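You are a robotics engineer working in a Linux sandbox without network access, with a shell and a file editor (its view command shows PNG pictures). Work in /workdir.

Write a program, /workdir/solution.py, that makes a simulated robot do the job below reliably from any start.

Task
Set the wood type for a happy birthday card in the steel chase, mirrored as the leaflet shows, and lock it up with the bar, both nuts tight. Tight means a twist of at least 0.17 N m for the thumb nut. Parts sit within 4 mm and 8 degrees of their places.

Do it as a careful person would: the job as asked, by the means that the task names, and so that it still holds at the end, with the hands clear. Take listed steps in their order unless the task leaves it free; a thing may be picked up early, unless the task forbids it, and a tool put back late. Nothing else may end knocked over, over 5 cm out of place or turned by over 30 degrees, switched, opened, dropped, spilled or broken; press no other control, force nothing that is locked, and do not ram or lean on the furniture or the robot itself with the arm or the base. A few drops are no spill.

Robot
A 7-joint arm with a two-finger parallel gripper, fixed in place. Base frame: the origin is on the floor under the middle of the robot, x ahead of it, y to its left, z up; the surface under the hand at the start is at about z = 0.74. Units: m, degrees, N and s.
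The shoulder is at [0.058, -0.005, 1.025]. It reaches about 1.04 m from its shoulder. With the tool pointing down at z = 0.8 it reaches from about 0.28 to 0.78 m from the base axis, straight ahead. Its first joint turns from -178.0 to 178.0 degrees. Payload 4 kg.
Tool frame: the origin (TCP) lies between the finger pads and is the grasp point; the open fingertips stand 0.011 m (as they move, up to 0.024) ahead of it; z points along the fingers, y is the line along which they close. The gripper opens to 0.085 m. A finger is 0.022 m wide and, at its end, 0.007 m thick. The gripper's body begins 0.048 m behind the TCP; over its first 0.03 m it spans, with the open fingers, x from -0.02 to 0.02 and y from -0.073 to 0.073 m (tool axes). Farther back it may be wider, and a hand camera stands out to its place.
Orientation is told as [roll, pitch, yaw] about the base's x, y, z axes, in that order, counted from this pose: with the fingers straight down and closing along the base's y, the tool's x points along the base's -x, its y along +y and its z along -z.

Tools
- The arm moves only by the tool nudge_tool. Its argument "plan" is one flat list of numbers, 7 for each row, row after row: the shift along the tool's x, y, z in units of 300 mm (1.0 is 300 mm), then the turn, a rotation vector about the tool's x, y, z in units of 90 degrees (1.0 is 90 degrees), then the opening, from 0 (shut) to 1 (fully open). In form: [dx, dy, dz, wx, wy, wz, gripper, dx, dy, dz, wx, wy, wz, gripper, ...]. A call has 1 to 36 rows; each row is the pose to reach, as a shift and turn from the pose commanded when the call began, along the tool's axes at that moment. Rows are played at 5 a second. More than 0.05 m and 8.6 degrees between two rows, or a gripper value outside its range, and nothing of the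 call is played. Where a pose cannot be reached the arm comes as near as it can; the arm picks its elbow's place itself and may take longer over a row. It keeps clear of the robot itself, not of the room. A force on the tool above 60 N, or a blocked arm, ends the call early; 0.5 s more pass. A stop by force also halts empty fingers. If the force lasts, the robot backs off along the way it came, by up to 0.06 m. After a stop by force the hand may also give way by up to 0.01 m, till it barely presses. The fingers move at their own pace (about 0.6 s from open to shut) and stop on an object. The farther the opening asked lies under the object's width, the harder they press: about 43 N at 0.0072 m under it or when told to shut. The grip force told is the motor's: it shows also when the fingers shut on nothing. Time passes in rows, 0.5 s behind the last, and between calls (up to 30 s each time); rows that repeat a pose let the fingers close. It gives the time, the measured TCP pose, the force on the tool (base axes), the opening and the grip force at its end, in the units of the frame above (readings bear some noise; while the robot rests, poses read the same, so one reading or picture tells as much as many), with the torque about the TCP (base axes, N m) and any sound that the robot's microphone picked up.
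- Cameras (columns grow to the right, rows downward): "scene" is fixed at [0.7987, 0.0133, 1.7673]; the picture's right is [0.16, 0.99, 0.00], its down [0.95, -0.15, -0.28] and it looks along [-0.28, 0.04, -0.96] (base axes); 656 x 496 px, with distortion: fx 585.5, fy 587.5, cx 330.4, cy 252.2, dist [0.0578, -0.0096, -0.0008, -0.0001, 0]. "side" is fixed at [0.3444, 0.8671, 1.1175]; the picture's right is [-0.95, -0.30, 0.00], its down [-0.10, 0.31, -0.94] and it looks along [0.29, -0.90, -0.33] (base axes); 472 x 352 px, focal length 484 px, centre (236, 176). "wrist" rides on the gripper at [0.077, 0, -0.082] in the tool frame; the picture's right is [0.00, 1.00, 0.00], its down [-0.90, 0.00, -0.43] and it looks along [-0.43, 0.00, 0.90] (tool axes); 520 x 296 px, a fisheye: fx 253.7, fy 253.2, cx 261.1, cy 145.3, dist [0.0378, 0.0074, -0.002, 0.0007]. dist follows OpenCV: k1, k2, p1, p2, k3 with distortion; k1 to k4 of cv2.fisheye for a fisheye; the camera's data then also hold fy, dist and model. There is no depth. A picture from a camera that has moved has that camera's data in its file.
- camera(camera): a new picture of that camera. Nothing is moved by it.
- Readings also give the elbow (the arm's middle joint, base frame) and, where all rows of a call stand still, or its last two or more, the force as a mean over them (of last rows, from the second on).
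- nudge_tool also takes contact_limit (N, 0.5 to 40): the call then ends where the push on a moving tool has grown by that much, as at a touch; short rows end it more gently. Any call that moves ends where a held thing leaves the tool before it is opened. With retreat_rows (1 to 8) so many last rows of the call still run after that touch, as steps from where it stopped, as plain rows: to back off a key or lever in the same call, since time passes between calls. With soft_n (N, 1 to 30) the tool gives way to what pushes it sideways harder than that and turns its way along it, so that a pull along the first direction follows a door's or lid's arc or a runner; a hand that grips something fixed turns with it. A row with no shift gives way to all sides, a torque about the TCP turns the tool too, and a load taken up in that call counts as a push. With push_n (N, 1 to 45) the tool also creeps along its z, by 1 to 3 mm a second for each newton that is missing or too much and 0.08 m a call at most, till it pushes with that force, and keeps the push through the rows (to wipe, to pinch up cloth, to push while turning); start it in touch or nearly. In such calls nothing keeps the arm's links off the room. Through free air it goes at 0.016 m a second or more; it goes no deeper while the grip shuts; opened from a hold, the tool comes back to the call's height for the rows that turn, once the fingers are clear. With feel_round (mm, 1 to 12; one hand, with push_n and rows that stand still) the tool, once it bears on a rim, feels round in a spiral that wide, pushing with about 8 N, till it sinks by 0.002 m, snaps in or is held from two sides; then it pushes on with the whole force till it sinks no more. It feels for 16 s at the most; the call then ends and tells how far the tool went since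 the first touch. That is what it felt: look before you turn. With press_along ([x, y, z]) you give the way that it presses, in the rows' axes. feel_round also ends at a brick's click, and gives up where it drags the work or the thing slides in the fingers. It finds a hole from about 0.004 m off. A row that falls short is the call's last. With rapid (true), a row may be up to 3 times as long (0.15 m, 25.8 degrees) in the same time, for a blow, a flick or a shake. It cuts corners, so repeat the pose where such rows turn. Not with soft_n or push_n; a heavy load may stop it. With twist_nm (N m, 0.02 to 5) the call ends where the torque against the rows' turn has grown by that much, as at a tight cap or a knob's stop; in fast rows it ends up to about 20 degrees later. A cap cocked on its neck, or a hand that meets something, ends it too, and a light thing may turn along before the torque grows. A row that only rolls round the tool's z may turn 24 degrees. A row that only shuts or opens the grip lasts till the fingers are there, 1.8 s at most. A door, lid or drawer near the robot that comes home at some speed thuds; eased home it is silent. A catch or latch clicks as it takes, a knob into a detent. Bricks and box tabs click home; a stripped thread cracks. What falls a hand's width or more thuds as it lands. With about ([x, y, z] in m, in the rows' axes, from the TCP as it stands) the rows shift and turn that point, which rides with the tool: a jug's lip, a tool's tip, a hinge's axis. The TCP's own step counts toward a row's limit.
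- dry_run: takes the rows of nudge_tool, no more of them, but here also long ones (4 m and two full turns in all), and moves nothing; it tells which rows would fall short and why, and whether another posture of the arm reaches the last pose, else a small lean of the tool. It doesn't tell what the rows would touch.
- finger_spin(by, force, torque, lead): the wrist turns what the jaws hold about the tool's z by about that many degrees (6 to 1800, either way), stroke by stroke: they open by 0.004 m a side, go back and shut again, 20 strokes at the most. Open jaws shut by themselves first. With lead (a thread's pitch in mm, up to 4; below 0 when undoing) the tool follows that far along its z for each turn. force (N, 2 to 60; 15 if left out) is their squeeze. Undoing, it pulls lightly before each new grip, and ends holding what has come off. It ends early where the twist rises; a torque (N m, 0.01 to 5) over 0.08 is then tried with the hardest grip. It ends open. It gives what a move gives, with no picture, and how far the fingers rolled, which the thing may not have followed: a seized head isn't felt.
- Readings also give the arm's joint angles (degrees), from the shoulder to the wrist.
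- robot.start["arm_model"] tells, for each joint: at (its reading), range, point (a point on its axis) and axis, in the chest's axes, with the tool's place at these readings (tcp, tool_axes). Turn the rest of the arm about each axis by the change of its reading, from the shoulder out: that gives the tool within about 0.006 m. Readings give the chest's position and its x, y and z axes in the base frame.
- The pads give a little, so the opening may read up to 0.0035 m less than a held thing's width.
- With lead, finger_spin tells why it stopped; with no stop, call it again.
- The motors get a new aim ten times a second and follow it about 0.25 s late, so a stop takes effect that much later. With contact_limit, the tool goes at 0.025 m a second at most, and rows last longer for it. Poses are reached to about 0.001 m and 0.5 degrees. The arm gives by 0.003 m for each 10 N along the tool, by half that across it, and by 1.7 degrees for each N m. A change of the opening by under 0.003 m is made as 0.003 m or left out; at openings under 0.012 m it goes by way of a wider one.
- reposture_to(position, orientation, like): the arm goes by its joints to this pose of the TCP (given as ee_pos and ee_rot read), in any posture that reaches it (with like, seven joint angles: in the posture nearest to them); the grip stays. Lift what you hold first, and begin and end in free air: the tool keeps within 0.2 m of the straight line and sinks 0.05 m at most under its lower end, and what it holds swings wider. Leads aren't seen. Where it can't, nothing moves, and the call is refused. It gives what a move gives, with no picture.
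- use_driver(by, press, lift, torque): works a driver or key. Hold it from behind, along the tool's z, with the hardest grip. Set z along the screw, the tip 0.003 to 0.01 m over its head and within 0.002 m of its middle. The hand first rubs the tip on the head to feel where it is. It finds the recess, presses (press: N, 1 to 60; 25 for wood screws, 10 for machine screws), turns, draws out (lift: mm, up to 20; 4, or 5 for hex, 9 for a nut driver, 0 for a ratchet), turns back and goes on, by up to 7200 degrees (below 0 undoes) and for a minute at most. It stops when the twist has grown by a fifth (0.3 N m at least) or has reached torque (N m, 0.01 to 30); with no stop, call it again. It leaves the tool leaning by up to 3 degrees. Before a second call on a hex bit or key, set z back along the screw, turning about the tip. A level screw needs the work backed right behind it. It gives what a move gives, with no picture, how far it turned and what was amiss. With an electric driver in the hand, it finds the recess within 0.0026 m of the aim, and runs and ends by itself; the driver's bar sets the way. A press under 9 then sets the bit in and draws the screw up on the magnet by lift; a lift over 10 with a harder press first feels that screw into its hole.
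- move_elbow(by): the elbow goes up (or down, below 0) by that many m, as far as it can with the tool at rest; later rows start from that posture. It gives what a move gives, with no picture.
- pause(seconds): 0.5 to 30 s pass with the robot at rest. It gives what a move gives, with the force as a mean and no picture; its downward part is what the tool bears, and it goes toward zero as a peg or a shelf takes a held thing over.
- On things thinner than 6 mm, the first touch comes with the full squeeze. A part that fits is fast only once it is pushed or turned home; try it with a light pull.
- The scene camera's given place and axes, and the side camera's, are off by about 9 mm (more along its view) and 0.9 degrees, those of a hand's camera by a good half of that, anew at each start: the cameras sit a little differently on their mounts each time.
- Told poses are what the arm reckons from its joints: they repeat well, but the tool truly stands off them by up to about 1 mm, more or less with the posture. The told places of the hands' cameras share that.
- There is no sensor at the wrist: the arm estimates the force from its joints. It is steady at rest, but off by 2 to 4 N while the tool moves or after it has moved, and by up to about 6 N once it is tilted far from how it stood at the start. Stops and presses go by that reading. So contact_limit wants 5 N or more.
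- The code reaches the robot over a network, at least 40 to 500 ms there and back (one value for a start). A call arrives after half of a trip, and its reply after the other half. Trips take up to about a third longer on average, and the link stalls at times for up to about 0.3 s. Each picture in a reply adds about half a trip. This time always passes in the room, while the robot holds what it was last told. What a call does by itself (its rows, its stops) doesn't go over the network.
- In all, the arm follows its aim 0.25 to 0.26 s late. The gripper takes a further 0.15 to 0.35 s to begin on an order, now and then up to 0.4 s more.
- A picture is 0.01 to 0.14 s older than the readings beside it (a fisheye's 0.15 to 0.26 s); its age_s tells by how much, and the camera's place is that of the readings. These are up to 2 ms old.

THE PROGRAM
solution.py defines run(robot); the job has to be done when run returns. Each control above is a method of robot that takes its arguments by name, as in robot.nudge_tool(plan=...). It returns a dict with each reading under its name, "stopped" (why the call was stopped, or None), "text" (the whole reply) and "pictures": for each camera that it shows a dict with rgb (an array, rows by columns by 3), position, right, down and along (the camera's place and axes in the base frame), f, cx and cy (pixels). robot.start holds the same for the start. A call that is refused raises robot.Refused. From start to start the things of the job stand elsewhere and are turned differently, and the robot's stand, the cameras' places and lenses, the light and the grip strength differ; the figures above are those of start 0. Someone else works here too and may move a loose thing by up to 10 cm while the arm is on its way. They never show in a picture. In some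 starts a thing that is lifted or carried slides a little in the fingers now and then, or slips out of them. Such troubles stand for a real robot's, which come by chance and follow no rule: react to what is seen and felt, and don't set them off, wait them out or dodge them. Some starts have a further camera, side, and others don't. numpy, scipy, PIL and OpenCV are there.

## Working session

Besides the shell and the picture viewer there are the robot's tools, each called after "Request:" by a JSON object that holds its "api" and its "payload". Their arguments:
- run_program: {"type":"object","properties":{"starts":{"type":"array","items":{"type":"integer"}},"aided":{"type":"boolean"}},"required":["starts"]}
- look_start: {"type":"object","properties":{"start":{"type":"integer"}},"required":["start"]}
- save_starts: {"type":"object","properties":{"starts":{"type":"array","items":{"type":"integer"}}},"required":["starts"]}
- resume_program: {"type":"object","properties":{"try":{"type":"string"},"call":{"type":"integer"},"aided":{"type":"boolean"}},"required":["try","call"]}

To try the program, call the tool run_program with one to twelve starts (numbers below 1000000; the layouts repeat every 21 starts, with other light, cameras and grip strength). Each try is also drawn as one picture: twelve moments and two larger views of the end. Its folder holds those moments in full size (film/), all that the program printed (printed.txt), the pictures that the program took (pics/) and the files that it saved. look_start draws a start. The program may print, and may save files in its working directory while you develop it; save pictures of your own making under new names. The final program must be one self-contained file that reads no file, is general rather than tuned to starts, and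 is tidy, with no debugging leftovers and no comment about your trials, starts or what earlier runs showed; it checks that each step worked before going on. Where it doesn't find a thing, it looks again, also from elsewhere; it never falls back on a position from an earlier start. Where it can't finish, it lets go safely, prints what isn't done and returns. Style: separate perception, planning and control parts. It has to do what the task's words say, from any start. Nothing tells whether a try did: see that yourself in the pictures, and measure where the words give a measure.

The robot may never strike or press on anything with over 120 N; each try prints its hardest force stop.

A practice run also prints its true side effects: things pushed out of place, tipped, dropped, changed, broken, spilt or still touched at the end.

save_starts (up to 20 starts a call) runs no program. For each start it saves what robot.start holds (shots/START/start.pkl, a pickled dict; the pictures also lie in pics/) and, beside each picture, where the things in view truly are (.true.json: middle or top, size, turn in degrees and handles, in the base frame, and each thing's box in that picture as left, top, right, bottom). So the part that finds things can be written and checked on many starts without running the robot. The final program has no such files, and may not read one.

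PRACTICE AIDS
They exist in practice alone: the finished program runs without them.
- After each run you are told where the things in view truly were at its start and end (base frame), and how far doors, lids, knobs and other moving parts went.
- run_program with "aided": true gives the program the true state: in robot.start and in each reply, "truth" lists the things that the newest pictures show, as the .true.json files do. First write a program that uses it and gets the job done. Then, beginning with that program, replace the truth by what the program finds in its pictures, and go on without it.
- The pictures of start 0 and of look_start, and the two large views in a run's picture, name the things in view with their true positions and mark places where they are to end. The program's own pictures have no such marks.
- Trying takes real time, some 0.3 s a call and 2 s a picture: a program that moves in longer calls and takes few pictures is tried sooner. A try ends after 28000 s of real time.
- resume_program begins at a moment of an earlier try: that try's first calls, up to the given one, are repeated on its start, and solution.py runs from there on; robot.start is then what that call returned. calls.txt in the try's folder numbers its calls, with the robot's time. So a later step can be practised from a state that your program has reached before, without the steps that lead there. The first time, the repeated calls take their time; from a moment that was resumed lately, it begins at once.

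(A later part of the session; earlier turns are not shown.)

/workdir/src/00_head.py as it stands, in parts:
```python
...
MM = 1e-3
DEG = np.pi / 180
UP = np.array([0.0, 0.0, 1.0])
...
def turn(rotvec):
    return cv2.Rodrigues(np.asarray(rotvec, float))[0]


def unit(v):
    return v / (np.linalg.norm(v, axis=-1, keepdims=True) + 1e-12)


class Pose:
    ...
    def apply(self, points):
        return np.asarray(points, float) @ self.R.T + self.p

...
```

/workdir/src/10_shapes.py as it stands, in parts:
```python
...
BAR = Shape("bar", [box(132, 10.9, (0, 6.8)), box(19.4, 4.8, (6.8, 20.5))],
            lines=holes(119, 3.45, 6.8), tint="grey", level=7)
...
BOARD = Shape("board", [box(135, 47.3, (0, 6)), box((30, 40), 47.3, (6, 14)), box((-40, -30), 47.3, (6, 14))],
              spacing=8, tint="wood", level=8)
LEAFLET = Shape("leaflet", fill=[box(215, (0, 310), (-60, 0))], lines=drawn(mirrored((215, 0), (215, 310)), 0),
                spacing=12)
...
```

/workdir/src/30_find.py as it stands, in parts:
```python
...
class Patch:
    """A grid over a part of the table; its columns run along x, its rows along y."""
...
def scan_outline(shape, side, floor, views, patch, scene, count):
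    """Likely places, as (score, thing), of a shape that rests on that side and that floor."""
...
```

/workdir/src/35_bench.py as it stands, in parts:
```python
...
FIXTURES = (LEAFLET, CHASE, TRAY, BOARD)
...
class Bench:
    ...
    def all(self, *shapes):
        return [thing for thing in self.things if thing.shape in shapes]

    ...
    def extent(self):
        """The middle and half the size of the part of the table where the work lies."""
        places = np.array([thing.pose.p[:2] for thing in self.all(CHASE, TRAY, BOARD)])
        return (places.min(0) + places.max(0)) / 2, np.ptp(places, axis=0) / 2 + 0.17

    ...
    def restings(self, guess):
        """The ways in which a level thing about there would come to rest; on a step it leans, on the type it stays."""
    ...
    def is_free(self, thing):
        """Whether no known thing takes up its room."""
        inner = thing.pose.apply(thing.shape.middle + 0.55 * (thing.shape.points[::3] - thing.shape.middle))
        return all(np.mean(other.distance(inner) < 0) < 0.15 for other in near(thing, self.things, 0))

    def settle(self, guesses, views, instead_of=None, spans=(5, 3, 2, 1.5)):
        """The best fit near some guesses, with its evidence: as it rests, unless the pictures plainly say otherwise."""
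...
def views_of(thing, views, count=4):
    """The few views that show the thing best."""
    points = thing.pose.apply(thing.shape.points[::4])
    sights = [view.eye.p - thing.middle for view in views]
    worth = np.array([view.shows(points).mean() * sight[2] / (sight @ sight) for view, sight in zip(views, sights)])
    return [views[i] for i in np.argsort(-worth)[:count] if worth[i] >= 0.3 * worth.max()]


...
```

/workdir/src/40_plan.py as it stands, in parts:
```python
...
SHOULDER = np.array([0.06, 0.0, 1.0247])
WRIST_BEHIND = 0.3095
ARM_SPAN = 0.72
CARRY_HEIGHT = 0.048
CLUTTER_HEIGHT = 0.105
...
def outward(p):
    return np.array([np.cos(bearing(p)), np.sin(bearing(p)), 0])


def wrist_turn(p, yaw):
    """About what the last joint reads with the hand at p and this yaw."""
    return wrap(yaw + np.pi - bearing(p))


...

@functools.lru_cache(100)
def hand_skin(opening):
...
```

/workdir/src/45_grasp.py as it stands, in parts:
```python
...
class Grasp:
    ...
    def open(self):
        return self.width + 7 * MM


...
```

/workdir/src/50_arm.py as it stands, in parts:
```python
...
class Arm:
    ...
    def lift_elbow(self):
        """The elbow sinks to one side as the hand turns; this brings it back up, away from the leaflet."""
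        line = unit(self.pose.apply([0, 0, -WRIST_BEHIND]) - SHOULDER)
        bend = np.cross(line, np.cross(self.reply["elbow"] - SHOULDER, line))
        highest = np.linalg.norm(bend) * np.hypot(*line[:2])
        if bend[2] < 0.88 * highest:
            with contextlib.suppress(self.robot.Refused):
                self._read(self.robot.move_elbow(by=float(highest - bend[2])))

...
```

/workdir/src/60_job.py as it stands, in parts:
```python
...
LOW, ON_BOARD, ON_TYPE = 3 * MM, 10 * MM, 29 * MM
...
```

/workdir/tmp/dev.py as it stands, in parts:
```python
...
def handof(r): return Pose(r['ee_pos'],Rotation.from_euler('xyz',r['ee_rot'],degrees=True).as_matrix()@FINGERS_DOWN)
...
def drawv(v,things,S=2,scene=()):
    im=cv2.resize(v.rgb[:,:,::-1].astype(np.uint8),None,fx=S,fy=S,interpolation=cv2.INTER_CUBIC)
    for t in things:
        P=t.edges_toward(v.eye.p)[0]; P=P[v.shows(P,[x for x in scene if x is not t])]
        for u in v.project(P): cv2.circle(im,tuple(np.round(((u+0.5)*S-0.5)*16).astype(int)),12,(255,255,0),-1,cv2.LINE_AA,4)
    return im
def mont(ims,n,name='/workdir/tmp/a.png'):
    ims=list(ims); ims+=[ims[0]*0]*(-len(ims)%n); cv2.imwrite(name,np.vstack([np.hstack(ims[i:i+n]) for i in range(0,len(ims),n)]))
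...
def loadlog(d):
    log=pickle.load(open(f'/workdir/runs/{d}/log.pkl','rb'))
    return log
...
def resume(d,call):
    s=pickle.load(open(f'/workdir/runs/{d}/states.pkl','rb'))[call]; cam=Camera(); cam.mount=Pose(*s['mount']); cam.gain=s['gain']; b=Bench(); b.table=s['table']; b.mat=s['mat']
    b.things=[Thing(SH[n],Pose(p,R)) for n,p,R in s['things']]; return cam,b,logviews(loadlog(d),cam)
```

View /workdir/tmp/a.png

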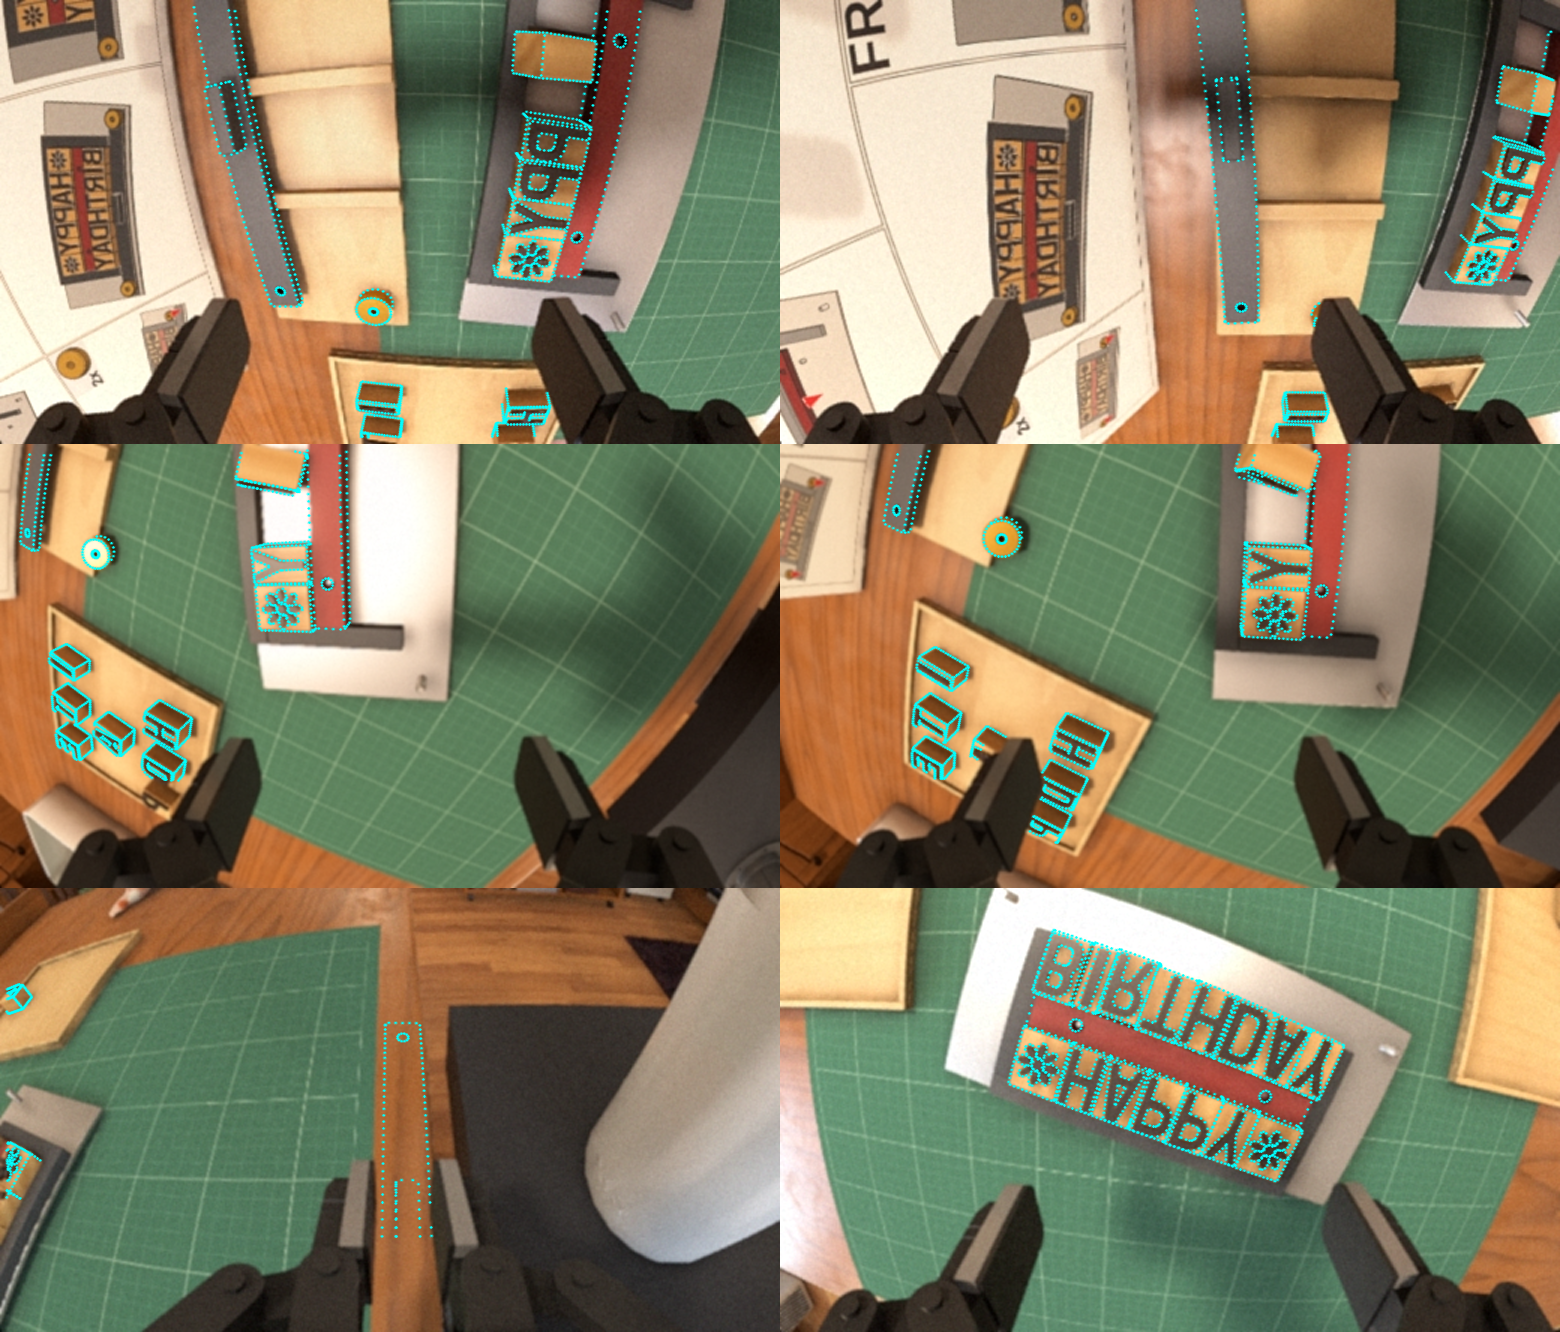

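```bash
cd /workdir; head -3 runs/028_start40/trace.txt | cut -c1-200; cat > tmp/t4.py <<'E'
exec(open('/workdir/tmp/dev.py').read())
d='028_start40'
S=pickle.load(open(f'runs/{d}/states.pkl','rb')); cam,b,V=resume(d,min(S))
close=[v for v in V if 17<v.call<min(S)]
print([v.call for v in close], [(t.shape.name,t.pose.p) for t in b.all(BAR,BOARD)])
b.things=[t for t in b.things if t.shape in FIXTURES]
c,h=b.extent(); P=Patch(c,h+BAR.radius,3*MM)
for o,g in scan_outline(BAR,0,b.table+ON_BOARD,close,P,b.all(LEAFLET),8):
    R=b.restings(g); F=[t for t in R if b.is_free(t)]
    print('%.2f'%o,g.pose.p*1e3,'%.0f'%(g.heading/DEG),[(round(t.slant/DEG),round(t.pose.p[2]*1e3),b.is_free(t)) for t in R], F and ['%.2f'%b.settle(F,views_of(g,close))[0]])
mont([drawv(v,b.all(BOARD),S=1.5) for v in close[-7:-4:2]],2)
E
python tmp/t4.py
```

```text
known chase leaflet tray tray board spacer nut nut E I T D A * P H A Y L Y P H B * R | missing ['bar'] table 739.6
== #54 t79 the spacer
   confirm spacer True 0.74 moved -0.2 0.5 -0.0 0.0 -0.0 -0.0 
[18, 20, 22, 24, 26, 28, 30, 32, 34, 36, 38, 40, 42, 44, 46, 48, 50, 52] [('board', array([0.69, 0.05, 0.74]))]
1.04 [740.21  44.41 749.63] 93 [(35, 753, True), (35, 753, True), (24, 755, True)] ['0.34']
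0.58 [536.21 533.41 749.63] 179 [(0, 740, True)] ['0.23']
0.48 [794.21 104.41 749.63] 91 [(0, 740, False)] []
0.46 [794.21 -21.59 749.63] 91 [(0, 740, False)] []
0.45 [443.21  71.41 749.63] 75 [(0, 755, True)] ['0.18']
0.45 [662.21  47.41 749.63] 88 [(0, 754, True)] ['0.31']
0.42 [662.21  98.41 749.63] 91 [(5, 753, True), (1, 753, True)] ['0.35']
0.41 [545.21  50.41 749.63] 75 [(0, 746, True), (24, 752, True)] ['0.34']
```

View /workdir/tmp/a.png

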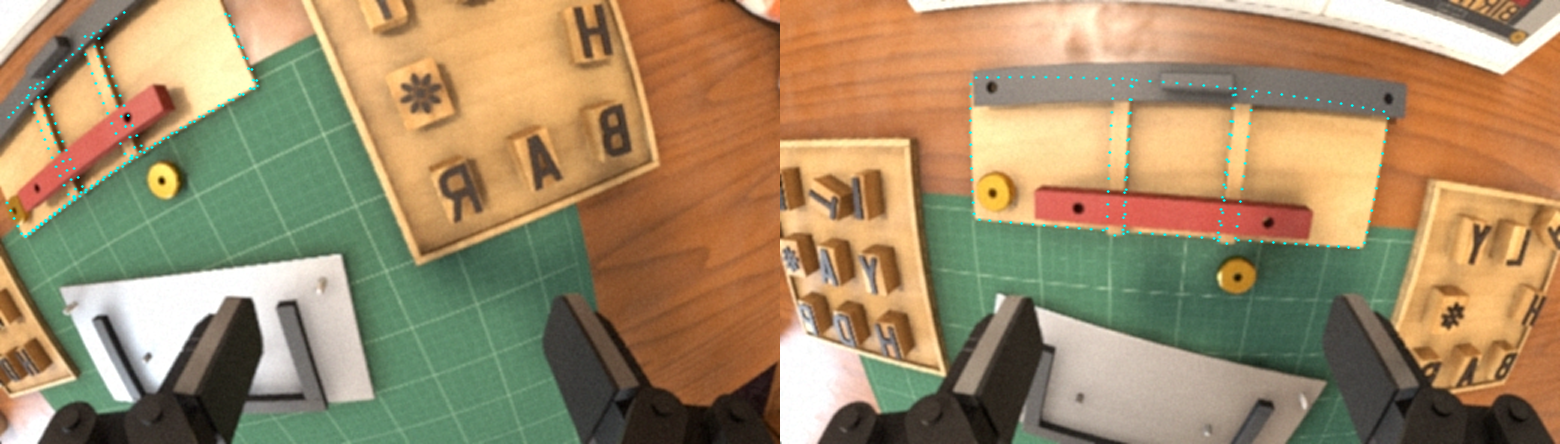

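```bash
cd /workdir; python - <<'E'
exec(open('/workdir/tmp/dev.py').read())
log=loadlog('028_start40')
for i in (215,216,218,247,248,250):
    n,k,r=log[i]
    if n!='camera':
        h=handof(r); print(i,h.p,'z',h.R[:,2],'x',h.R[:,0],'out %.2f'%(h.R[:,2]@outward(h.p)),np.round(r['joint angles']),'wrist %.3f'%np.linalg.norm(h.apply([0,0,-WRIST_BEHIND])-SHOULDER),r['text'].split('\n')[-1][:260] if i in(218,250) else '')
print(log[0][2]['arm_model'])
import glob
for d in sorted(glob.glob('runs/02[1-8]_*')):
    try: log=loadlog(d[5:])
    except Exception: continue
    for i,(n,k,r) in enumerate(log):
        if 'text' in r and ('out of reach' in r['text'] or 'short' in r['text']): h=handof(r); print(d,i,h.p,h.R[:,2],np.round(r['joint angles']))
E
grep -h "adopt.*\(bar\|spacer\|nut\)" runs/02[78]_*/trace.txt | sed "s/[0-9.-]* [0-9.-]* \([0-9.]*\)')/\1')/g; s/   adopt //" | tr -d "[]'()" | tr '\n' ';' | cut -c1-2500
```

```text
215 [0.38 0.25 0.81] z [ 0.22 -0.3  -0.93] x [-0.54  0.75 -0.37] out -0.01 [ 42.  39. -16. 109.  42.  50.  38.] wrist 0.435 
216 [0.39 0.32 0.81] z [ 0.93 -0.06 -0.37] x [ 0.37 -0.03  0.93] out 0.63 [  48.   77.  -50.  124.  108.  118. -176.] wrist 0.351 
218 [0.39 0.32 0.8 ] z [ 0.92 -0.06 -0.38] x [ 0.38 -0.02  0.93] out 0.62 [  48.   78.  -49.  123.  108.  117. -175.] wrist 0.357 chest axes: [[1.0, 0.0, 0.0], [0.0, 1.0, 0.0], [0.0, 0.0, 1.0]]
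247 [0.39 0.32 0.87] z [ 0.9  -0.06 -0.42] x [0.43 0.19 0.89] out 0.61 [  85.   46.    4.  128.   91.   62. -161.] wrist 0.339 
248 [0.39 0.32 0.81] z [ 0.93 -0.06 -0.37] x [ 0.37 -0.02  0.93] out 0.62 [  48.   77.  -50.  124.  107.  117. -175.] wrist 0.353 
250 [0.39 0.32 0.79] z [ 0.92 -0.07 -0.38] x [ 0.38 -0.02  0.92] out 0.62 [  48.   80.  -48.  122.  110.  117. -176.] wrist 0.363 chest axes: [[1.0, 0.0, 0.0], [0.0, 1.0, 0.0], [0.0, 0.0, 1.0]]
{'at': [13.87, 28.59, -25.99, 77.03, 12.41, 77.15, 140.17], 'range': [[-175.0, 175.0], [-126.0, 126.0], [-175.0, 175.0], [2.0, 145.0], [-175.0, 175.0], [-117.0, 117.0], [-175.0, 175.0]], 'point': [[0.06, 0.0, -0.1284], [0.0613, -0.0052, 0.0], [0.1606, 0.0127, 0.1847], [0.2546, 0.0418, 0.3708], [0.4068, 0.177, 0.3258], [0.486, 0.2433, 0.3023], [0.4859, 0.2435, 0.1348]], 'axis': [[0.0, 0.0, 1.0], [-0.2398, 0.9708, 0.0], [-0.4646, -0.1147, -0.878], [-0.5891, 0.7804, 0.2097], [-0.7486, -0.6248, 0.2221], [-0.6407, 0.7678, 0.0002], [-0.0001, -0.0003, 1.0]], 'slides': [False, False, False, False, False, False, False], 'tcp': [0.4859, 0.2436, -0.0072], 'tool_axes': [[-1.0, -0.0002, -0.0001], [-0.0002, 1.0, 0.0003], [0.0001, 0.0003, -1.0]]}
runs/021_start11 228 [0.51 0.12 0.82] [-0.73 -0.13 -0.67] [ 13.  75.  -2.  35.  -1. 118.  -4.]
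runs/021_start11 229 [0.52 0.12 0.83] [-0.73 -0.13 -0.68] [ 14.  74.   1.  36.  -3. 118.  -3.]
runs/024_start72 862 [ 0.65 -0.6   1.02] [ 0.38 -0.33 -0.86] [-46.  68.  15.   1. -18.  80.  71.]
runs/024_start72 1247 [ 0.57 -0.58  0.99] [ 0.2  -0.18 -0.96] [-50.  68.  -0.   2.  -2.  94.  61.]
runs/024_start72 2925 [ 0.56 -0.58  0.99] [ 0.2  -0.18 -0.96] [-50.  68.   1.   2.  -3.  94.  60.]
runs/028_start38 191 [0.75 0.04 1.07] [ 0.15 -0.   -0.99] [  4.  60.  23.   2. -22. 110. -94.]
runs/028_start40 218 [0.39 0.32 0.8 ] [ 0.92 -0.06 -0.38] [  48.   78.  -49.  123.  108.  117. -175.]
runs/028_start40 250 [0.39 0.32 0.79] [ 0.92 -0.07 -0.38] [  48.   80.  -48.  122.  110.  117. -176.]
runs/028_start40 837 [0.38 0.32 0.81] [-0.02  0.7  -0.71] [-18.  58. -54. 126.  -4.  -0.  81.]
spacer, 0, 0, 763.5 1.74, 0.84;bar, 0, 4, 759.5 1.74, 1.03, 1.01;nut, 0, 0, 744.8 1.67;nut, 0, 19, 754.8 1.50;nut, 0, 20, 763.4 1.34;spacer, 0, 0, 761.3 1.74, 0.90;spacer, 0, 1, 760.9 1.75, 0.89;nut, 0, 0, 751.1 1.68;bar, 0, 0, 762.2 1.88, 1.06;nut, 0, 14, 746.5, nut, 0, 23, 747.3 1.69, 1.44;bar, 0, 0, 762.2 1.87, 1.07;nut, 0, 20, 747.3, nut, 0, 22, 746.7 1.65, 1.48;nut, 0, 0, 750.6 1.53;nut, 0, 0, 750.6 1.65;nut, 0, 46, 757.9 1.29;nut, 0, 48, 751.9 1.39;nut, 0, 0, 744.3 1.90;spacer, 0, 12, 761.1 1.80;bar, 0, 5, 765.6 1.35, 1.44;nut, 0, 0, 745.1 1.92;nut, 0, 0, 758.0 1.59;spacer, 0, 0, 761.6 1.69;spacer, 0, 1, 761.3 1.88, 0.91;bar, 0, 0, 764.5 1.71;nut, 0, 0, 751.2, nut, 0, 20, 749.8 1.62, 1.67;bar, 0, 0, 764.5 1.72, 1.14;nut, 0, 0, 751.2, nut, 0, 27, 750.5 1.61, 1.66;nut, 0, 0, 750.5, nut, 0, 0, 744.7 1.70, 1.50;bar, 0, 12, 780.1 0.77;bar, 0, 4, 745.2 1.16;bar, 0, 12, 780.0 0.76;bar, 0, 6, 754.2 0.78;bar, 0, 4, 745.5 1.16;bar, 0, 4, 751.9 0.99;bar, 0, 40, 754.0 1.20;nut, 0, 0, 750.5, nut, 0, 0, 744.6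 1.70, 1.49;bar, 0, 40, 755.1 1.21;bar, 0, 37, 761.8 1.26, 1.29;bar, 0, 5, 757.1 1.08;bar, 0, 45, 766.3 0.91;bar, 0, 12, 779.9 0.79;bar, 0, 6, 754.6 0.80;bar, 0, 5, 754.3 0.80;bar, 0, 6, 755.0 0.78;bar, 0, 5, 754.7 0.80;bar, 0, 6, 754.8 0.78;bar, 0, 4, 745.2 1.16;nut, 0, 0, 750.5, nut, 0, 0, 744.6 1.71, 1.50;bar, 0, 5, 747.6 1.17;bar, 0, 12, 780.1 0.78;bar, 0, 5, 746.6 1.15;bar, 0, 0, 764.3 1.77, 0.97;nut, 0, 20, 749.1, nut, 0, 23, 748.3 1.64, 1.56;bar, 0, 0, 764.3 1.76, 1.20;nut, 0, 22, 749.0, nut, 0, 24, 748.8 1.63, 1.55;
```

```bash
cd /workdir; python - <<'E'
def sub(f,a,b,n=1):
    s=open(f).read(); assert s.count(a)>=1,(f,a); open(f,'w').write(s.replace(a,b,n))
s=open('src/40_plan.py').read()
a=s.index('def wrist_turn'); b=s.index('@functools.lru_cache(100)')
s=s[:a]+'''def wrist_angles(hand):
    """About what the last three joints read at this pose, with the elbow up."""
    line = hand.apply(WRIST) - SHOULDER
    span, across = np.linalg.norm(line), unit(np.cross(UP, line))
    dip = np.arccos(np.clip((span ** 2 + FOREARM ** 2 - UPPER_ARM ** 2) / (2 * span * FOREARM), -1, 1))
    forearm, (x, y, z) = turn(dip * across) @ line / span, hand.R.T
    hinge = np.cross(forearm, z)
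    return (np.arctan2(np.cross(hinge, across) @ forearm, hinge @ across),
            np.arctan2(np.linalg.norm(hinge), forearm @ z), np.arctan2(hinge @ x, -hinge @ y))


def reachable(hand):
    return (0.33 < np.linalg.norm(hand.apply(WRIST) - SHOULDER) < 0.72
            and np.all(abs(np.array(wrist_angles(hand)) / DEG - [0, 63, 0]) < [105, 47, 155]))


'''+s[b:]
s=s.replace('''WRIST_BEHIND = 0.3095
ARM_SPAN = 0.72
''','''UPPER_ARM, FOREARM = 0.421, 0.314
WRIST = np.array([0, 0, -0.3095])
''')
open('src/40_plan.py','w').write(s)
sub('src/50_arm.py','self.pose.apply([0, 0, -WRIST_BEHIND])','self.pose.apply(WRIST)')
E
cat > tmp/t5.py <<'E'
exec(open('/workdir/tmp/dev.py').read())
R=[]
for d in sorted(glob.glob('runs/02[78]_*')):
    log=loadlog(d[5:])
    for i,(n,k,r) in enumerate(log):
        if 'elbow' in r:
            h=handof(r); J=np.array(r['joint angles']); R.append([*J,*(np.array(wrist_angles(h))/DEG),h.tilt/DEG,reachable(h)])
R=np.array(R); m=abs(R[:,2])<6
print(m.sum(),'err',np.percentile((R[m,4:7]-R[m,7:10]+180)%360-180,[0,5,50,95,100],axis=0))
print('all',np.percentile((R[:,4:7]-R[:,7:10]+180)%360-180,[0,1,50,99,100],axis=0))
t=R[R[:,10]>40]; print(t[::max(1,len(t)//25)].round())
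print('unreachable by model',(R[:,11]==0).sum(),R[R[:,11]==0][::8,7:11].round()[:20].tolist())
E
python tmp/t5.py
```

```text
905 err [[-10.36  -2.82  -8.52]
 [ -5.26  -0.07  -3.68]
 [ -0.43   0.08   0.51]
 [  4.86   0.24   4.52]
 [  8.79   0.61  10.33]]
all [[ -75.88  -66.11 -111.84]
 [ -38.07   -5.23  -74.26]
 [  14.27    2.03  -10.15]
 [  78.48   46.05   34.37]
 [ 133.69   54.75   62.68]]
[[ -48.   74.  -60.  117.   -1.   16.   63.  -81.   59.  132.   58.    1.]
 [ -43.   98.  -62.  117.   24.    4.   88.  -99.   70. -173.   69.    0.]
 [ -42.   92.  -65.  120.   21.    4.   85.  -97.   70. -178.   69.    0.]
 [-108.   89.  -65.  122.   32.    3.   72.  -96.   68. -177.   68.    0.]
 [-107.   96.  -62.  118.   36.    4.   75.  -98.   68. -173.   68.    0.]
 [-117.   81.  -56.  121.  -75.   11.  176.  -96.   68. -178.   68.    0.]
 [-120.   93.  -60.  118.  -34.    3.  143.  -99.   68. -174.   68.    0.]
 [-106.   90.  -65.  121.   29.    3.   75.  -97.   68. -178.   68.    0.]
 [-106.   96.  -62.  118.   32.    4.   78.  -98.   68. -174.   68.    0.]
 [-106.   90.  -65.  120.   30.    3.   75.  -97.   68. -179.   68.    0.]
 [-106.   89.  -65.  121.   21.    2.   82.  -97.   68. -178.   68.    0.]
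 [-106.   95.  -61.  118.   25.    2.   85.  -99.   68. -174.   67.    0.]
 [  48.   77.  -50.  124.  108.  118. -176.   95.   68.  175.   68.    0.]
 [  48.   78.  -49.  123.  108.  117. -175.   95.   68.  175.   68.    0.]
 [  49.   71.  -48.  124.  104.  112. -175.   94.   68.  178.   68.    0.]
 [  48.   77.  -50.  124.  107.  117. -175.   95.   68.  176.   68.    0.]
 [  48.   80.  -48.  121.  109.  117. -175.   95.   68.  175.   68.    0.]
 [  49.   73.  -47.  123.  105.  113. -175.   94.   68.  178.   68.    0.]
 [  92.   58.   33.  129.    1.   53. -152.   24.   59.  175.   60.    0.]
 [  90.   56.   30.  129.    4.   53. -156.   24.   59.  175.   60.    0.]
 [ -18.   58.  -54.  126.   -4.   -0.   81.  -95.   43.  162.   45.    0.]
 [ 100.   63.   46.  129.  -10.   54. -137.   24.   59.  175.   60.    0.]
 [  80.   54.   17.  129.   14.   55. -170.   24.   59.  175.   60.    0.]
 [  95.   59.   37.  129.   -1.   53. -149.   25.   59.  174.   60.    0.]
 [  80.   54.   16.  128.   15.   55. -172.   25.   59.  174.   60.    0.]
 [  91.   57.   32.  129.    3.   53. -154.   24.   59.  175.   60.    0.]
 [  95.   45.   38.  130.    8.   63. -154.   22.   70.  179.   60.    0.]]
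unreachable by model 266 [[27.0, 12.0, -36.0, 28.0], [-0.0, 25.0, 131.0, 0.0], [0.0, 18.0, 129.0, 0.0], [-0.0, 19.0, 130.0, 0.0], [-0.0, 18.0, 0.0, 0.0], [1.0, 18.0, -131.0, 0.0], [0.0, 18.0, -131.0, 0.0], [1.0, 18.0, -1.0, 0.0], [-1.0, 18.0, 131.0, 0.0], [-1.0, 18.0, 82.0, 0.0], [0.0, 18.0, 33.0, 0.0], [1.0, 18.0, -34.0, 0.0], [0.0, 18.0, -98.0, 0.0], [-0.0, 18.0, 131.0, 0.0], [-1.0, 18.0, 131.0, 0.0], [-0.0, 17.0, 81.0, 0.0], [0.0, 18.0, 16.0, 0.0], [1.0, 18.0, -41.0, 0.0], [-1.0, 18.0, -80.0, 0.0], [-0.0, 18.0, -130.0, 0.0]]
```

```bash
cd /workdir && ls src tmp && wc -l src/*.py && cat src/00_head.py src/10_shapes.py src/15_hand.py
```

```text
src:
00_head.py
10_shapes.py
15_hand.py
20_view.py
30_find.py
35_bench.py
40_plan.py
45_grasp.py
50_arm.py
60_job.py

tmp:
a.png
a0.png
a1.png
a2.png
b.png
ba.py
chasefit.npy
dev.py
f1.py
f2.py
g1.py
g2.py
g3.py
g4.py
g5.py
g6.py
g7.py
glyph.py
harness.py
he0.npy
id_024_start72.pkl
id_024_start74.pkl
inhand.pkl
l1.py
l2.py
letters.pkl
m.py
m_scene.png
m_side.png
m_wrist.png
mk_inhand.py
mont.py
o1
o1.py
o1.txt
o2.py
o2.txt
ov.py
ov2.py
p1.py
raw_0_scene.png
raw_0_side.png
raw_0_wrist.png
raw_10_scene.png
raw_10_side.png
raw_10_wrist.png
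raw_11_scene.png
raw_11_side.png
raw_11_wrist.png
raw_12_scene.png
raw_12_side.png
raw_12_wrist.png
raw_13_scene.png
raw_13_side.png
raw_13_wrist.png
raw_14_scene.png
raw_14_side.png
raw_14_wrist.png
raw_15_scene.png
raw_15_side.png
raw_15_wrist.png
raw_16_scene.png
raw_16_side.png
raw_16_wrist.png
raw_17_scene.png
raw_17_side.png
raw_17_wrist.png
raw_18_scene.png
raw_18_side.png
raw_18_wrist.png
raw_19_scene.png
raw_19_side.png
raw_19_wrist.png
raw_1_scene.png
raw_1_side.png
raw_1_wrist.png
raw_2_scene.png
raw_2_side.png
raw_2_wrist.png
raw_3_scene.png
raw_3_side.png
raw_3_wrist.png
raw_4_scene.png
raw_4_side.png
raw_4_wrist.png
raw_5_scene.png
raw_5_side.png
raw_5_wrist.png
raw_6_scene.png
raw_6_side.png
raw_6_wrist.png
raw_7_scene.png
raw_7_side.png
raw_7_wrist.png
raw_8_scene.png
raw_8_side.png
raw_8_wrist.png
raw_9_scene.png
raw_9_side.png
raw_9_wrist.png
rep_id.py
show.sh
sol024.py
state47.pkl
state50.pkl
state51.pkl
state53.pkl
state60.pkl
t.py
t1.py
t2.py
t3.py
t4.py
t5.py
t_cal.py
t_elbow.py
t_fc.py
t_id.py
t_inhand.py
trace.py
vl.py
x.py
x1.py
x_drop.py
x_off.py
   89 src/00_head.py
  207 src/10_shapes.py
   27 src/15_hand.py
  133 src/20_view.py
  216 src/30_find.py
  266 src/35_bench.py
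  182 src/40_plan.py
  231 src/45_grasp.py
  107 src/50_arm.py
  466 src/60_job.py
 1924 total
"""Sets a HAPPY BIRTHDAY forme in the steel chase and locks it up."""
import contextlib
import functools
import itertools
from collections import Counter
from dataclasses import dataclass

import cv2
import numpy as np
from scipy import ndimage
from scipy.optimize import linprog
from scipy.spatial import ConvexHull
from scipy.spatial.transform import Rotation

MM = 1e-3
DEG = np.pi / 180
UP = np.array([0.0, 0.0, 1.0])
TABLE = 0.740


# =============================================================================
# Geometry
# =============================================================================

def wrap(angle):
    return (angle + np.pi) % (2 * np.pi) - np.pi


def turn(rotvec):
    return cv2.Rodrigues(np.asarray(rotvec, float))[0]


def unit(v):
    return v / (np.linalg.norm(v, axis=-1, keepdims=True) + 1e-12)


class Pose:
    """A rigid placement: axes R (as columns) and origin p."""

    def __init__(self, p=(0, 0, 0), R=np.eye(3)):
        self.p, self.R = np.array(p, float), np.array(R, float)

    @staticmethod
    def flat(p, yaw=0.0):
        return Pose(p, turn(yaw * UP))

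    def __matmul__(self, other):
        return Pose(self.apply(other.p), self.R @ other.R)

    def inv(self):
        return Pose(-self.R.T @ self.p, self.R.T)

    def apply(self, points):
        return np.asarray(points, float) @ self.R.T + self.p

    def local(self, points):
        return (np.asarray(points, float) - self.p) @ self.R

    def shifted(self, by):
        return Pose(self.p + by, self.R)

    def moved(self, step):
        """Shifted by step[:3] and turned about its own origin by step[3:], in the outer axes."""
        return Pose(self.p + step[:3], turn(step[3:]) @ self.R)

    def step_to(self, other):
        return np.r_[other.p - self.p, Rotation.from_matrix(other.R @ self.R.T).as_rotvec()]

    @property
    def yaw(self):
        return np.arctan2(self.R[1, 0], self.R[0, 0])

    @property
    def tilt(self):
        return np.arccos(np.clip(abs(self.R[2, 2]), 0, 1))


FINGERS_DOWN = np.diag([-1.0, 1.0, -1.0])


def hand_pose(p, yaw, lean=(0, 0, 0)):
    """Fingers down, turned by yaw and then leaned by a level rotation vector."""
    return Pose(p, turn(lean) @ turn(yaw * UP) @ FINGERS_DOWN)


def yaw_and_lean(hand):
    axis = np.cross(UP, -hand.R[:, 2])
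    lean = unit(axis) * np.arctan2(np.linalg.norm(axis), -hand.R[2, 2])
    return Pose(R=turn(-lean) @ hand.R @ FINGERS_DOWN).yaw, lean


# =============================================================================
# The things of the job (sizes in mm, origin in the middle of the foot)
# =============================================================================

def box(x, y, z):
    """Lower and upper corner from three ranges; a single number is a range about zero."""
    return np.array([(-r, r) if np.isscalar(r) else r for r in (x, y, z)], float).T


def oval(a, b, x=0.0, y=0.0, corners=20):
    t = np.arange(corners) * 2 * np.pi / corners
    return np.c_[x + a * np.cos(t), y + b * np.sin(t)]


def box_distance(points, boxes):
    """Signed distance of each point from the nearest box."""
    out = np.maximum(boxes[:, 0] - points[:, None], points[:, None] - boxes[:, 1])
    return (np.linalg.norm(np.maximum(out, 0), axis=2) + np.minimum(out.max(2), 0)).min(1)


def drawn(outline, height, side=0):
    """Edges round an outline at that height. With side +1 or -1 they show only from without or within."""
    corners = np.c_[outline, np.full(len(outline), height)]
    following = np.roll(corners, -1, 0)
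    sense = side * np.sign(np.cross(corners, following)[:, 2].sum())
    return [(a, b, sense * np.cross(unit(b - a), UP)) for a, b in zip(corners, following)]


class Shape:
    """A rigid body: its solid boxes, and points along the edges that show in a picture.

    `boxes` are solid and show their edges, `fill` is only solid, and `lines` only show, from above.
    `symmetry` counts the turns about z that leave its outline alike. It rests upright or turned by one
    of `tips` (rotation vectors in degrees), and is sought by its outline at `level`, or else at its top.
    """

    def __init__(self, name, boxes=(), fill=(), lines=(), spacing=4.0, tint=None, symmetry=2, tips=(), level=None):
        self.name, self.tint, self.symmetry = name, tint, symmetry
        self.boxes = np.array([*boxes, *fill]) * MM
        self.broad = self.boxes[:len(boxes)]
        self.low, self.high = self.boxes[:, 0].min(0), self.boxes[:, 1].max(0)
        self.corners = np.array(list(itertools.product(*zip(self.low, self.high))))
        self.middle = (self.low + self.high) / 2
        self.radius = np.linalg.norm(self.high - self.middle)
        edges = [edge for corners in boxes for edge in self._box_edges(corners, np.array(boxes), spacing)]
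        self.box_edge_count = len(edges)
        edges += [(point, unit(b - a), side) for a, b, side in lines for point in self._along(a, b, spacing)]
        points, self.tangents, self.sides = np.reshape(edges, (-1, 3, 3)).transpose(1, 0, 2)
        self.points = points * MM
        self.rests, self.levels = [], []
        for R in [turn(np.multiply(tip, DEG)) for tip in [(0, 0, 0), *tips]]:
            turned = self.corners @ R.T
            self.rests.append(Pose(-np.r_[(R @ self.middle)[:2], turned[:, 2].min()], R))
            self.levels.append(level * MM if level else np.ptp(turned[:, 2]))

    @staticmethod
    def _along(a, b, spacing):
        count = max(1, round(np.linalg.norm(b - a) / spacing))
        return a + (b - a) * ((np.arange(count) + 0.5) / count)[:, None]

    def _box_edges(self, corners, boxes, spacing):
        """The edges of one box, without those that lie flush in a face of the whole body."""
        for axis in range(3):
            tangent, u, v = np.roll(np.eye(3), -axis, 0)
            for a, b in itertools.product(corners, corners):
                start = a * u + b * v
                points = self._along(start + corners[0] * tangent, start + corners[1] * tangent, spacing)
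                solid = sum(box_distance(points + 0.2 * (i * u + j * v), boxes) < 0 for i in (-1, 1) for j in (-1, 1))
                yield from ((point, tangent, np.zeros(3)) for point in points[solid % 2 == 1])


@dataclass(eq=False)
class Thing:
    shape: Shape
    pose: Pose

    @property
    def middle(self):
        return self.pose.apply(self.shape.middle)

    @property
    def foot(self):
        """The height of its lowest corner."""
        return self.pose.apply(self.shape.corners)[:, 2].min()

    @property
    def side(self):
        """Which of its shape's rests it is nearest to."""
        return int(np.argmax([rest.R[2] @ self.pose.R[2] for rest in self.shape.rests]))

    @property
    def slant(self):
        """How far it leans from that rest."""
        return np.arccos(np.clip(self.shape.rests[self.side].R[2] @ self.pose.R[2], -1, 1))

    @property
    def heading(self):
        """How far it is turned about the upright from that rest."""
        return (self.pose @ self.shape.rests[self.side].inv()).yaw

    def distance(self, points):
        return box_distance(self.pose.local(points), self.shape.boxes)

    def hides(self, points, eye):
        """Which of the points it hides from the eye."""
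        start = self.pose.local(points)[:, None]
        way = self.pose.local(eye) - start + 1e-9
        a = (self.shape.boxes[:, 0] + 0.1 * MM - start) / way
        b = (self.shape.boxes[:, 1] - 0.1 * MM - start) / way
        enter, leave = np.minimum(a, b).max(2), np.maximum(a, b).min(2)
        return np.any((leave > np.maximum(enter, 0)) & (enter < 1), 1)

    def edges_toward(self, eye):
        """Its edge points and their directions, as far as it does not hide them itself."""
        shape, count = self.shape, self.shape.box_edge_count
        points, sight = self.pose.apply(shape.points), self.pose.local(eye) - shape.points
        seen = ((sight * shape.sides).sum(1) >= 0) & (sight[:, 2] > 0)
        seen[:count] = ~self.hides(points[:count], eye)
        return points[seen], shape.tangents[seen] @ self.pose.R.T


def rounded(*corners):
    """An outline from corners (x, y), or (x, y, radius) where they are round."""
    points = []
    for i, (x, y, *radius) in enumerate(corners):
        corner = np.array([x, y], float)
        if radius:
            a, b = (unit(corners[k % len(corners)][:2] - corner) * radius[0] for k in (i - 1, i + 1))
            points += [corner + a * (1 - np.sin(t)) + b * (1 - np.cos(t)) for t in np.linspace(0, np.pi / 2, 5)]
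        else:
            points.append(corner)
    return np.array(points)


def mirrored(*half):
    return rounded(*half, *[(-x, y) for x, y in half[::-1] if x])


def glyph_outlines(w=9.3, h=15.5, s=4.8):
    """The raised faces as seen from above, so in mirror writing: half width, half height, stroke."""
    return {
        "H": [mirrored((w - s, s / 2), (w - s, h), (w, h), (w, -h), (w - s, -h), (w - s, -s / 2))],
        "A": [mirrored((3.5, h), (w, -h), (4.4, -h), (3.3, -9.5)), mirrored((0, 7.3), (2.4, -5.3))],
        "Y": [mirrored((0, 4.5), (4.5, h), (w, h), (s / 2, -1.7), (s / 2, -h))],
        "T": [mirrored((w, h), (w, h - s), (s / 2, h - s), (s / 2, -h))],
        "I": [mirrored((2.8, h), (2.8, -h))],
        "L": [rounded((w, h), (w, -h), (-w, -h), (-w, s - h), (w - s, s - h), (w - s, h))],
        "E": [rounded((w, h), (w, -h), (-w, -h), (-w, s - h), (w - s, s - h), (w - s, -s / 2), (-6.4, -s / 2),
                      (-6.4, s / 2), (w - s, s / 2), (w - s, h - s), (-w, h - s), (-w, h))],
        "D": [rounded((w, h), (w, -h), (-w, -h, 8), (-w, h, 8)),
              rounded((w - s, h - s), (w - s, s - h), (s - w, s - h, 3.2), (s - w, h - s, 3.2))],
        "P": [rounded((w, h), (w, -h), (w - s, -h), (w - s, -4), (-w, -4, 8), (-w, h, 8)),
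              rounded((w - s, h - s), (w - s, 0.8), (s - w, 0.8, 3.2), (s - w, h - s, 3.2))],
        "R": [rounded((w, h), (w, -h), (w - s, -h), (w - s, -2.7), (0, -2.7), (-4.3, -h), (-w, -h), (-4.7, -1.9),
                      (-8, 0.6), (-w, 5), (-w, h, 8)),
              rounded((w - s, h - s), (w - s, 2.1), (s - w, 2.1, 3.2), (s - w, h - s, 3.2))],
        "B": [rounded((w, h), (w, -h), (-w, -h, 7), (-w, -3.5), (-8.4, -0.5), (-6.3, 1.6), (-7.8, 3.8), (-8.2, 6),
                      (-8.2, h, 7)),
              rounded((w - s, h - s), (w - s, 3.4), (-3.4, 3.4, 2.5), (-3.4, h - s, 2.5)),
              rounded((w - s, -1.4), (w - s, s - h), (s - w, s - h, 2.5), (s - w, -1.4, 2.5))],
        "*": [oval(3, 3, corners=8)]
             + [oval(4.1, 2.4, 8, corners=10) @ turn(k * 45 * DEG * UP)[:2, :2] for k in range(8)],
    }


class Block(Shape):
    """A piece of wood type."""

    LENGTH, BODY, RELIEF, HEIGHT = 34.0, 20.3, 22.0, 23.3

    def __init__(self, name, outlines):
        self.width = {"I": 13.0, "*": 28.0}.get(name, 21.5)
        self.outlines, self.reversible = outlines, name in "HI*"
        relief = box(*np.vstack(outlines).max(0), (self.BODY, self.HEIGHT))
        silhouette = []
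        for i, outline in enumerate(outlines):
            inked = -1 if i and name != "*" else 1
            silhouette += drawn(outline, self.BODY, inked) + drawn(outline, self.HEIGHT, -inked)
        super().__init__(name, [box(self.width / 2, self.LENGTH / 2, (0, self.BODY))], [relief], silhouette,
                         spacing=2.5, tint="wood",
                         tips=[(0, 90, 0), (0, -90, 0), (90, 0, 0), (-90, 0, 0), (0, 180, 0)])


def holes(x, radius, height):
    return drawn(oval(radius, radius, x, corners=12), height) + drawn(oval(radius, radius, -x, corners=12), height)


BLOCKS = {name: Block(name, outlines) for name, outlines in glyph_outlines().items()}
CHASE = Shape("chase", [box(134.5, 64.5, (0, 6)), box(96.7, (51.2, 64.5), (6, 15.5)),
                        box((83.1, 96.7), (-35.6, 51.2), (6, 15.5)), box((-96.7, -83.1), (-35.6, 51.2), (6, 15.5))],
              [box((x - 3, x + 3), (y - 3, y + 3), (6, top)) for x, y, top in
               [(55, 7, 16), (-55, 7, 16), (119, -48, 22), (-119, -48, 22)]], spacing=5, tint="grey", symmetry=1, level=10)
SPACER = Shape("spacer", [box(82, 9, (0, 15))], lines=holes(55, 3.4, 15),
               tint="red", tips=[(90, 0, 0)])
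BAR = Shape("bar", [box(132, 10.9, (0, 6.8)), box(19.4, 4.8, (6.8, 20.5))],
            lines=holes(119, 3.45, 6.8), tint="grey", level=7)
NUT = Shape("nut", fill=[box(10.8, 4.5, (0, 10)), box(8.2, 8.2, (0, 10)), box(4.5, 10.8, (0, 10))], tint="brass",
            symmetry=32, lines=drawn(oval(11.8, 11.8, corners=32), 10) + drawn(oval(11.9, 11.9), 0, 1) + drawn(oval(3, 3), 10))
TRAY = Shape("tray", [box(92.4, 99.8, (0, 5)), box(92.4, (95.2, 99.8), (5, 11)), box(92.4, (-99.8, -95.2), (5, 11)),
                      box((87.8, 92.4), 95.2, (5, 11)), box((-92.4, -87.8), 95.2, (5, 11))], spacing=10, tint="wood")
BOARD = Shape("board", [box(135, 47.3, (0, 6)), box((30, 40), 47.3, (6, 14)), box((-40, -30), 47.3, (6, 14))],
              spacing=8, tint="wood", level=8)
LEAFLET = Shape("leaflet", fill=[box(215, (0, 310), (-60, 0))], lines=drawn(mirrored((215, 0), (215, 310)), 0),
                spacing=12)
LEAFLET.rests = [Pose([0, 0, 8 * MM], turn([60 * DEG, 0, 0]))]


# =============================================================================
# The hand and the arm
# =============================================================================

MAX_OPENING = 0.085
CAMERA_IN_HAND = Pose([0.077, 0, -0.08165], turn([0, -25.48 * DEG, 0]) @ turn(90 * DEG * UP))


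def fingertip(opening):
    """How far the fingertips stand ahead of the TCP."""
    return np.sqrt(0.0567 ** 2 - (opening / 2 - 0.0055) ** 2) - 0.032


def finger_boxes(opening):
    """Pads, their backing and the links of both fingers, in mm."""
    gap, tip = opening / 2 / MM, fingertip(opening) / MM
    one = [box(11, (gap, gap + 7), (tip - 38, tip)),
           box(11, (gap + 7, gap + 13), (tip - 38, tip - 8)),
           box(14, (gap + 2, gap + 22), (tip - 50, tip - 28)),
           box(20, (max(gap - 14, 0), gap + 31), (-60, tip - 44))]
    return one + [np.sort(corners * [1, -1, 1], 0) for corners in one]


PALM_BOXES = [box(20, 73, (-78, -48)), box(38, 64, (-145, -78))]
WRIST_BOXES = [box((38, 100), 22, (-125, -70)), box(55, 55, (-350, -145))]
```

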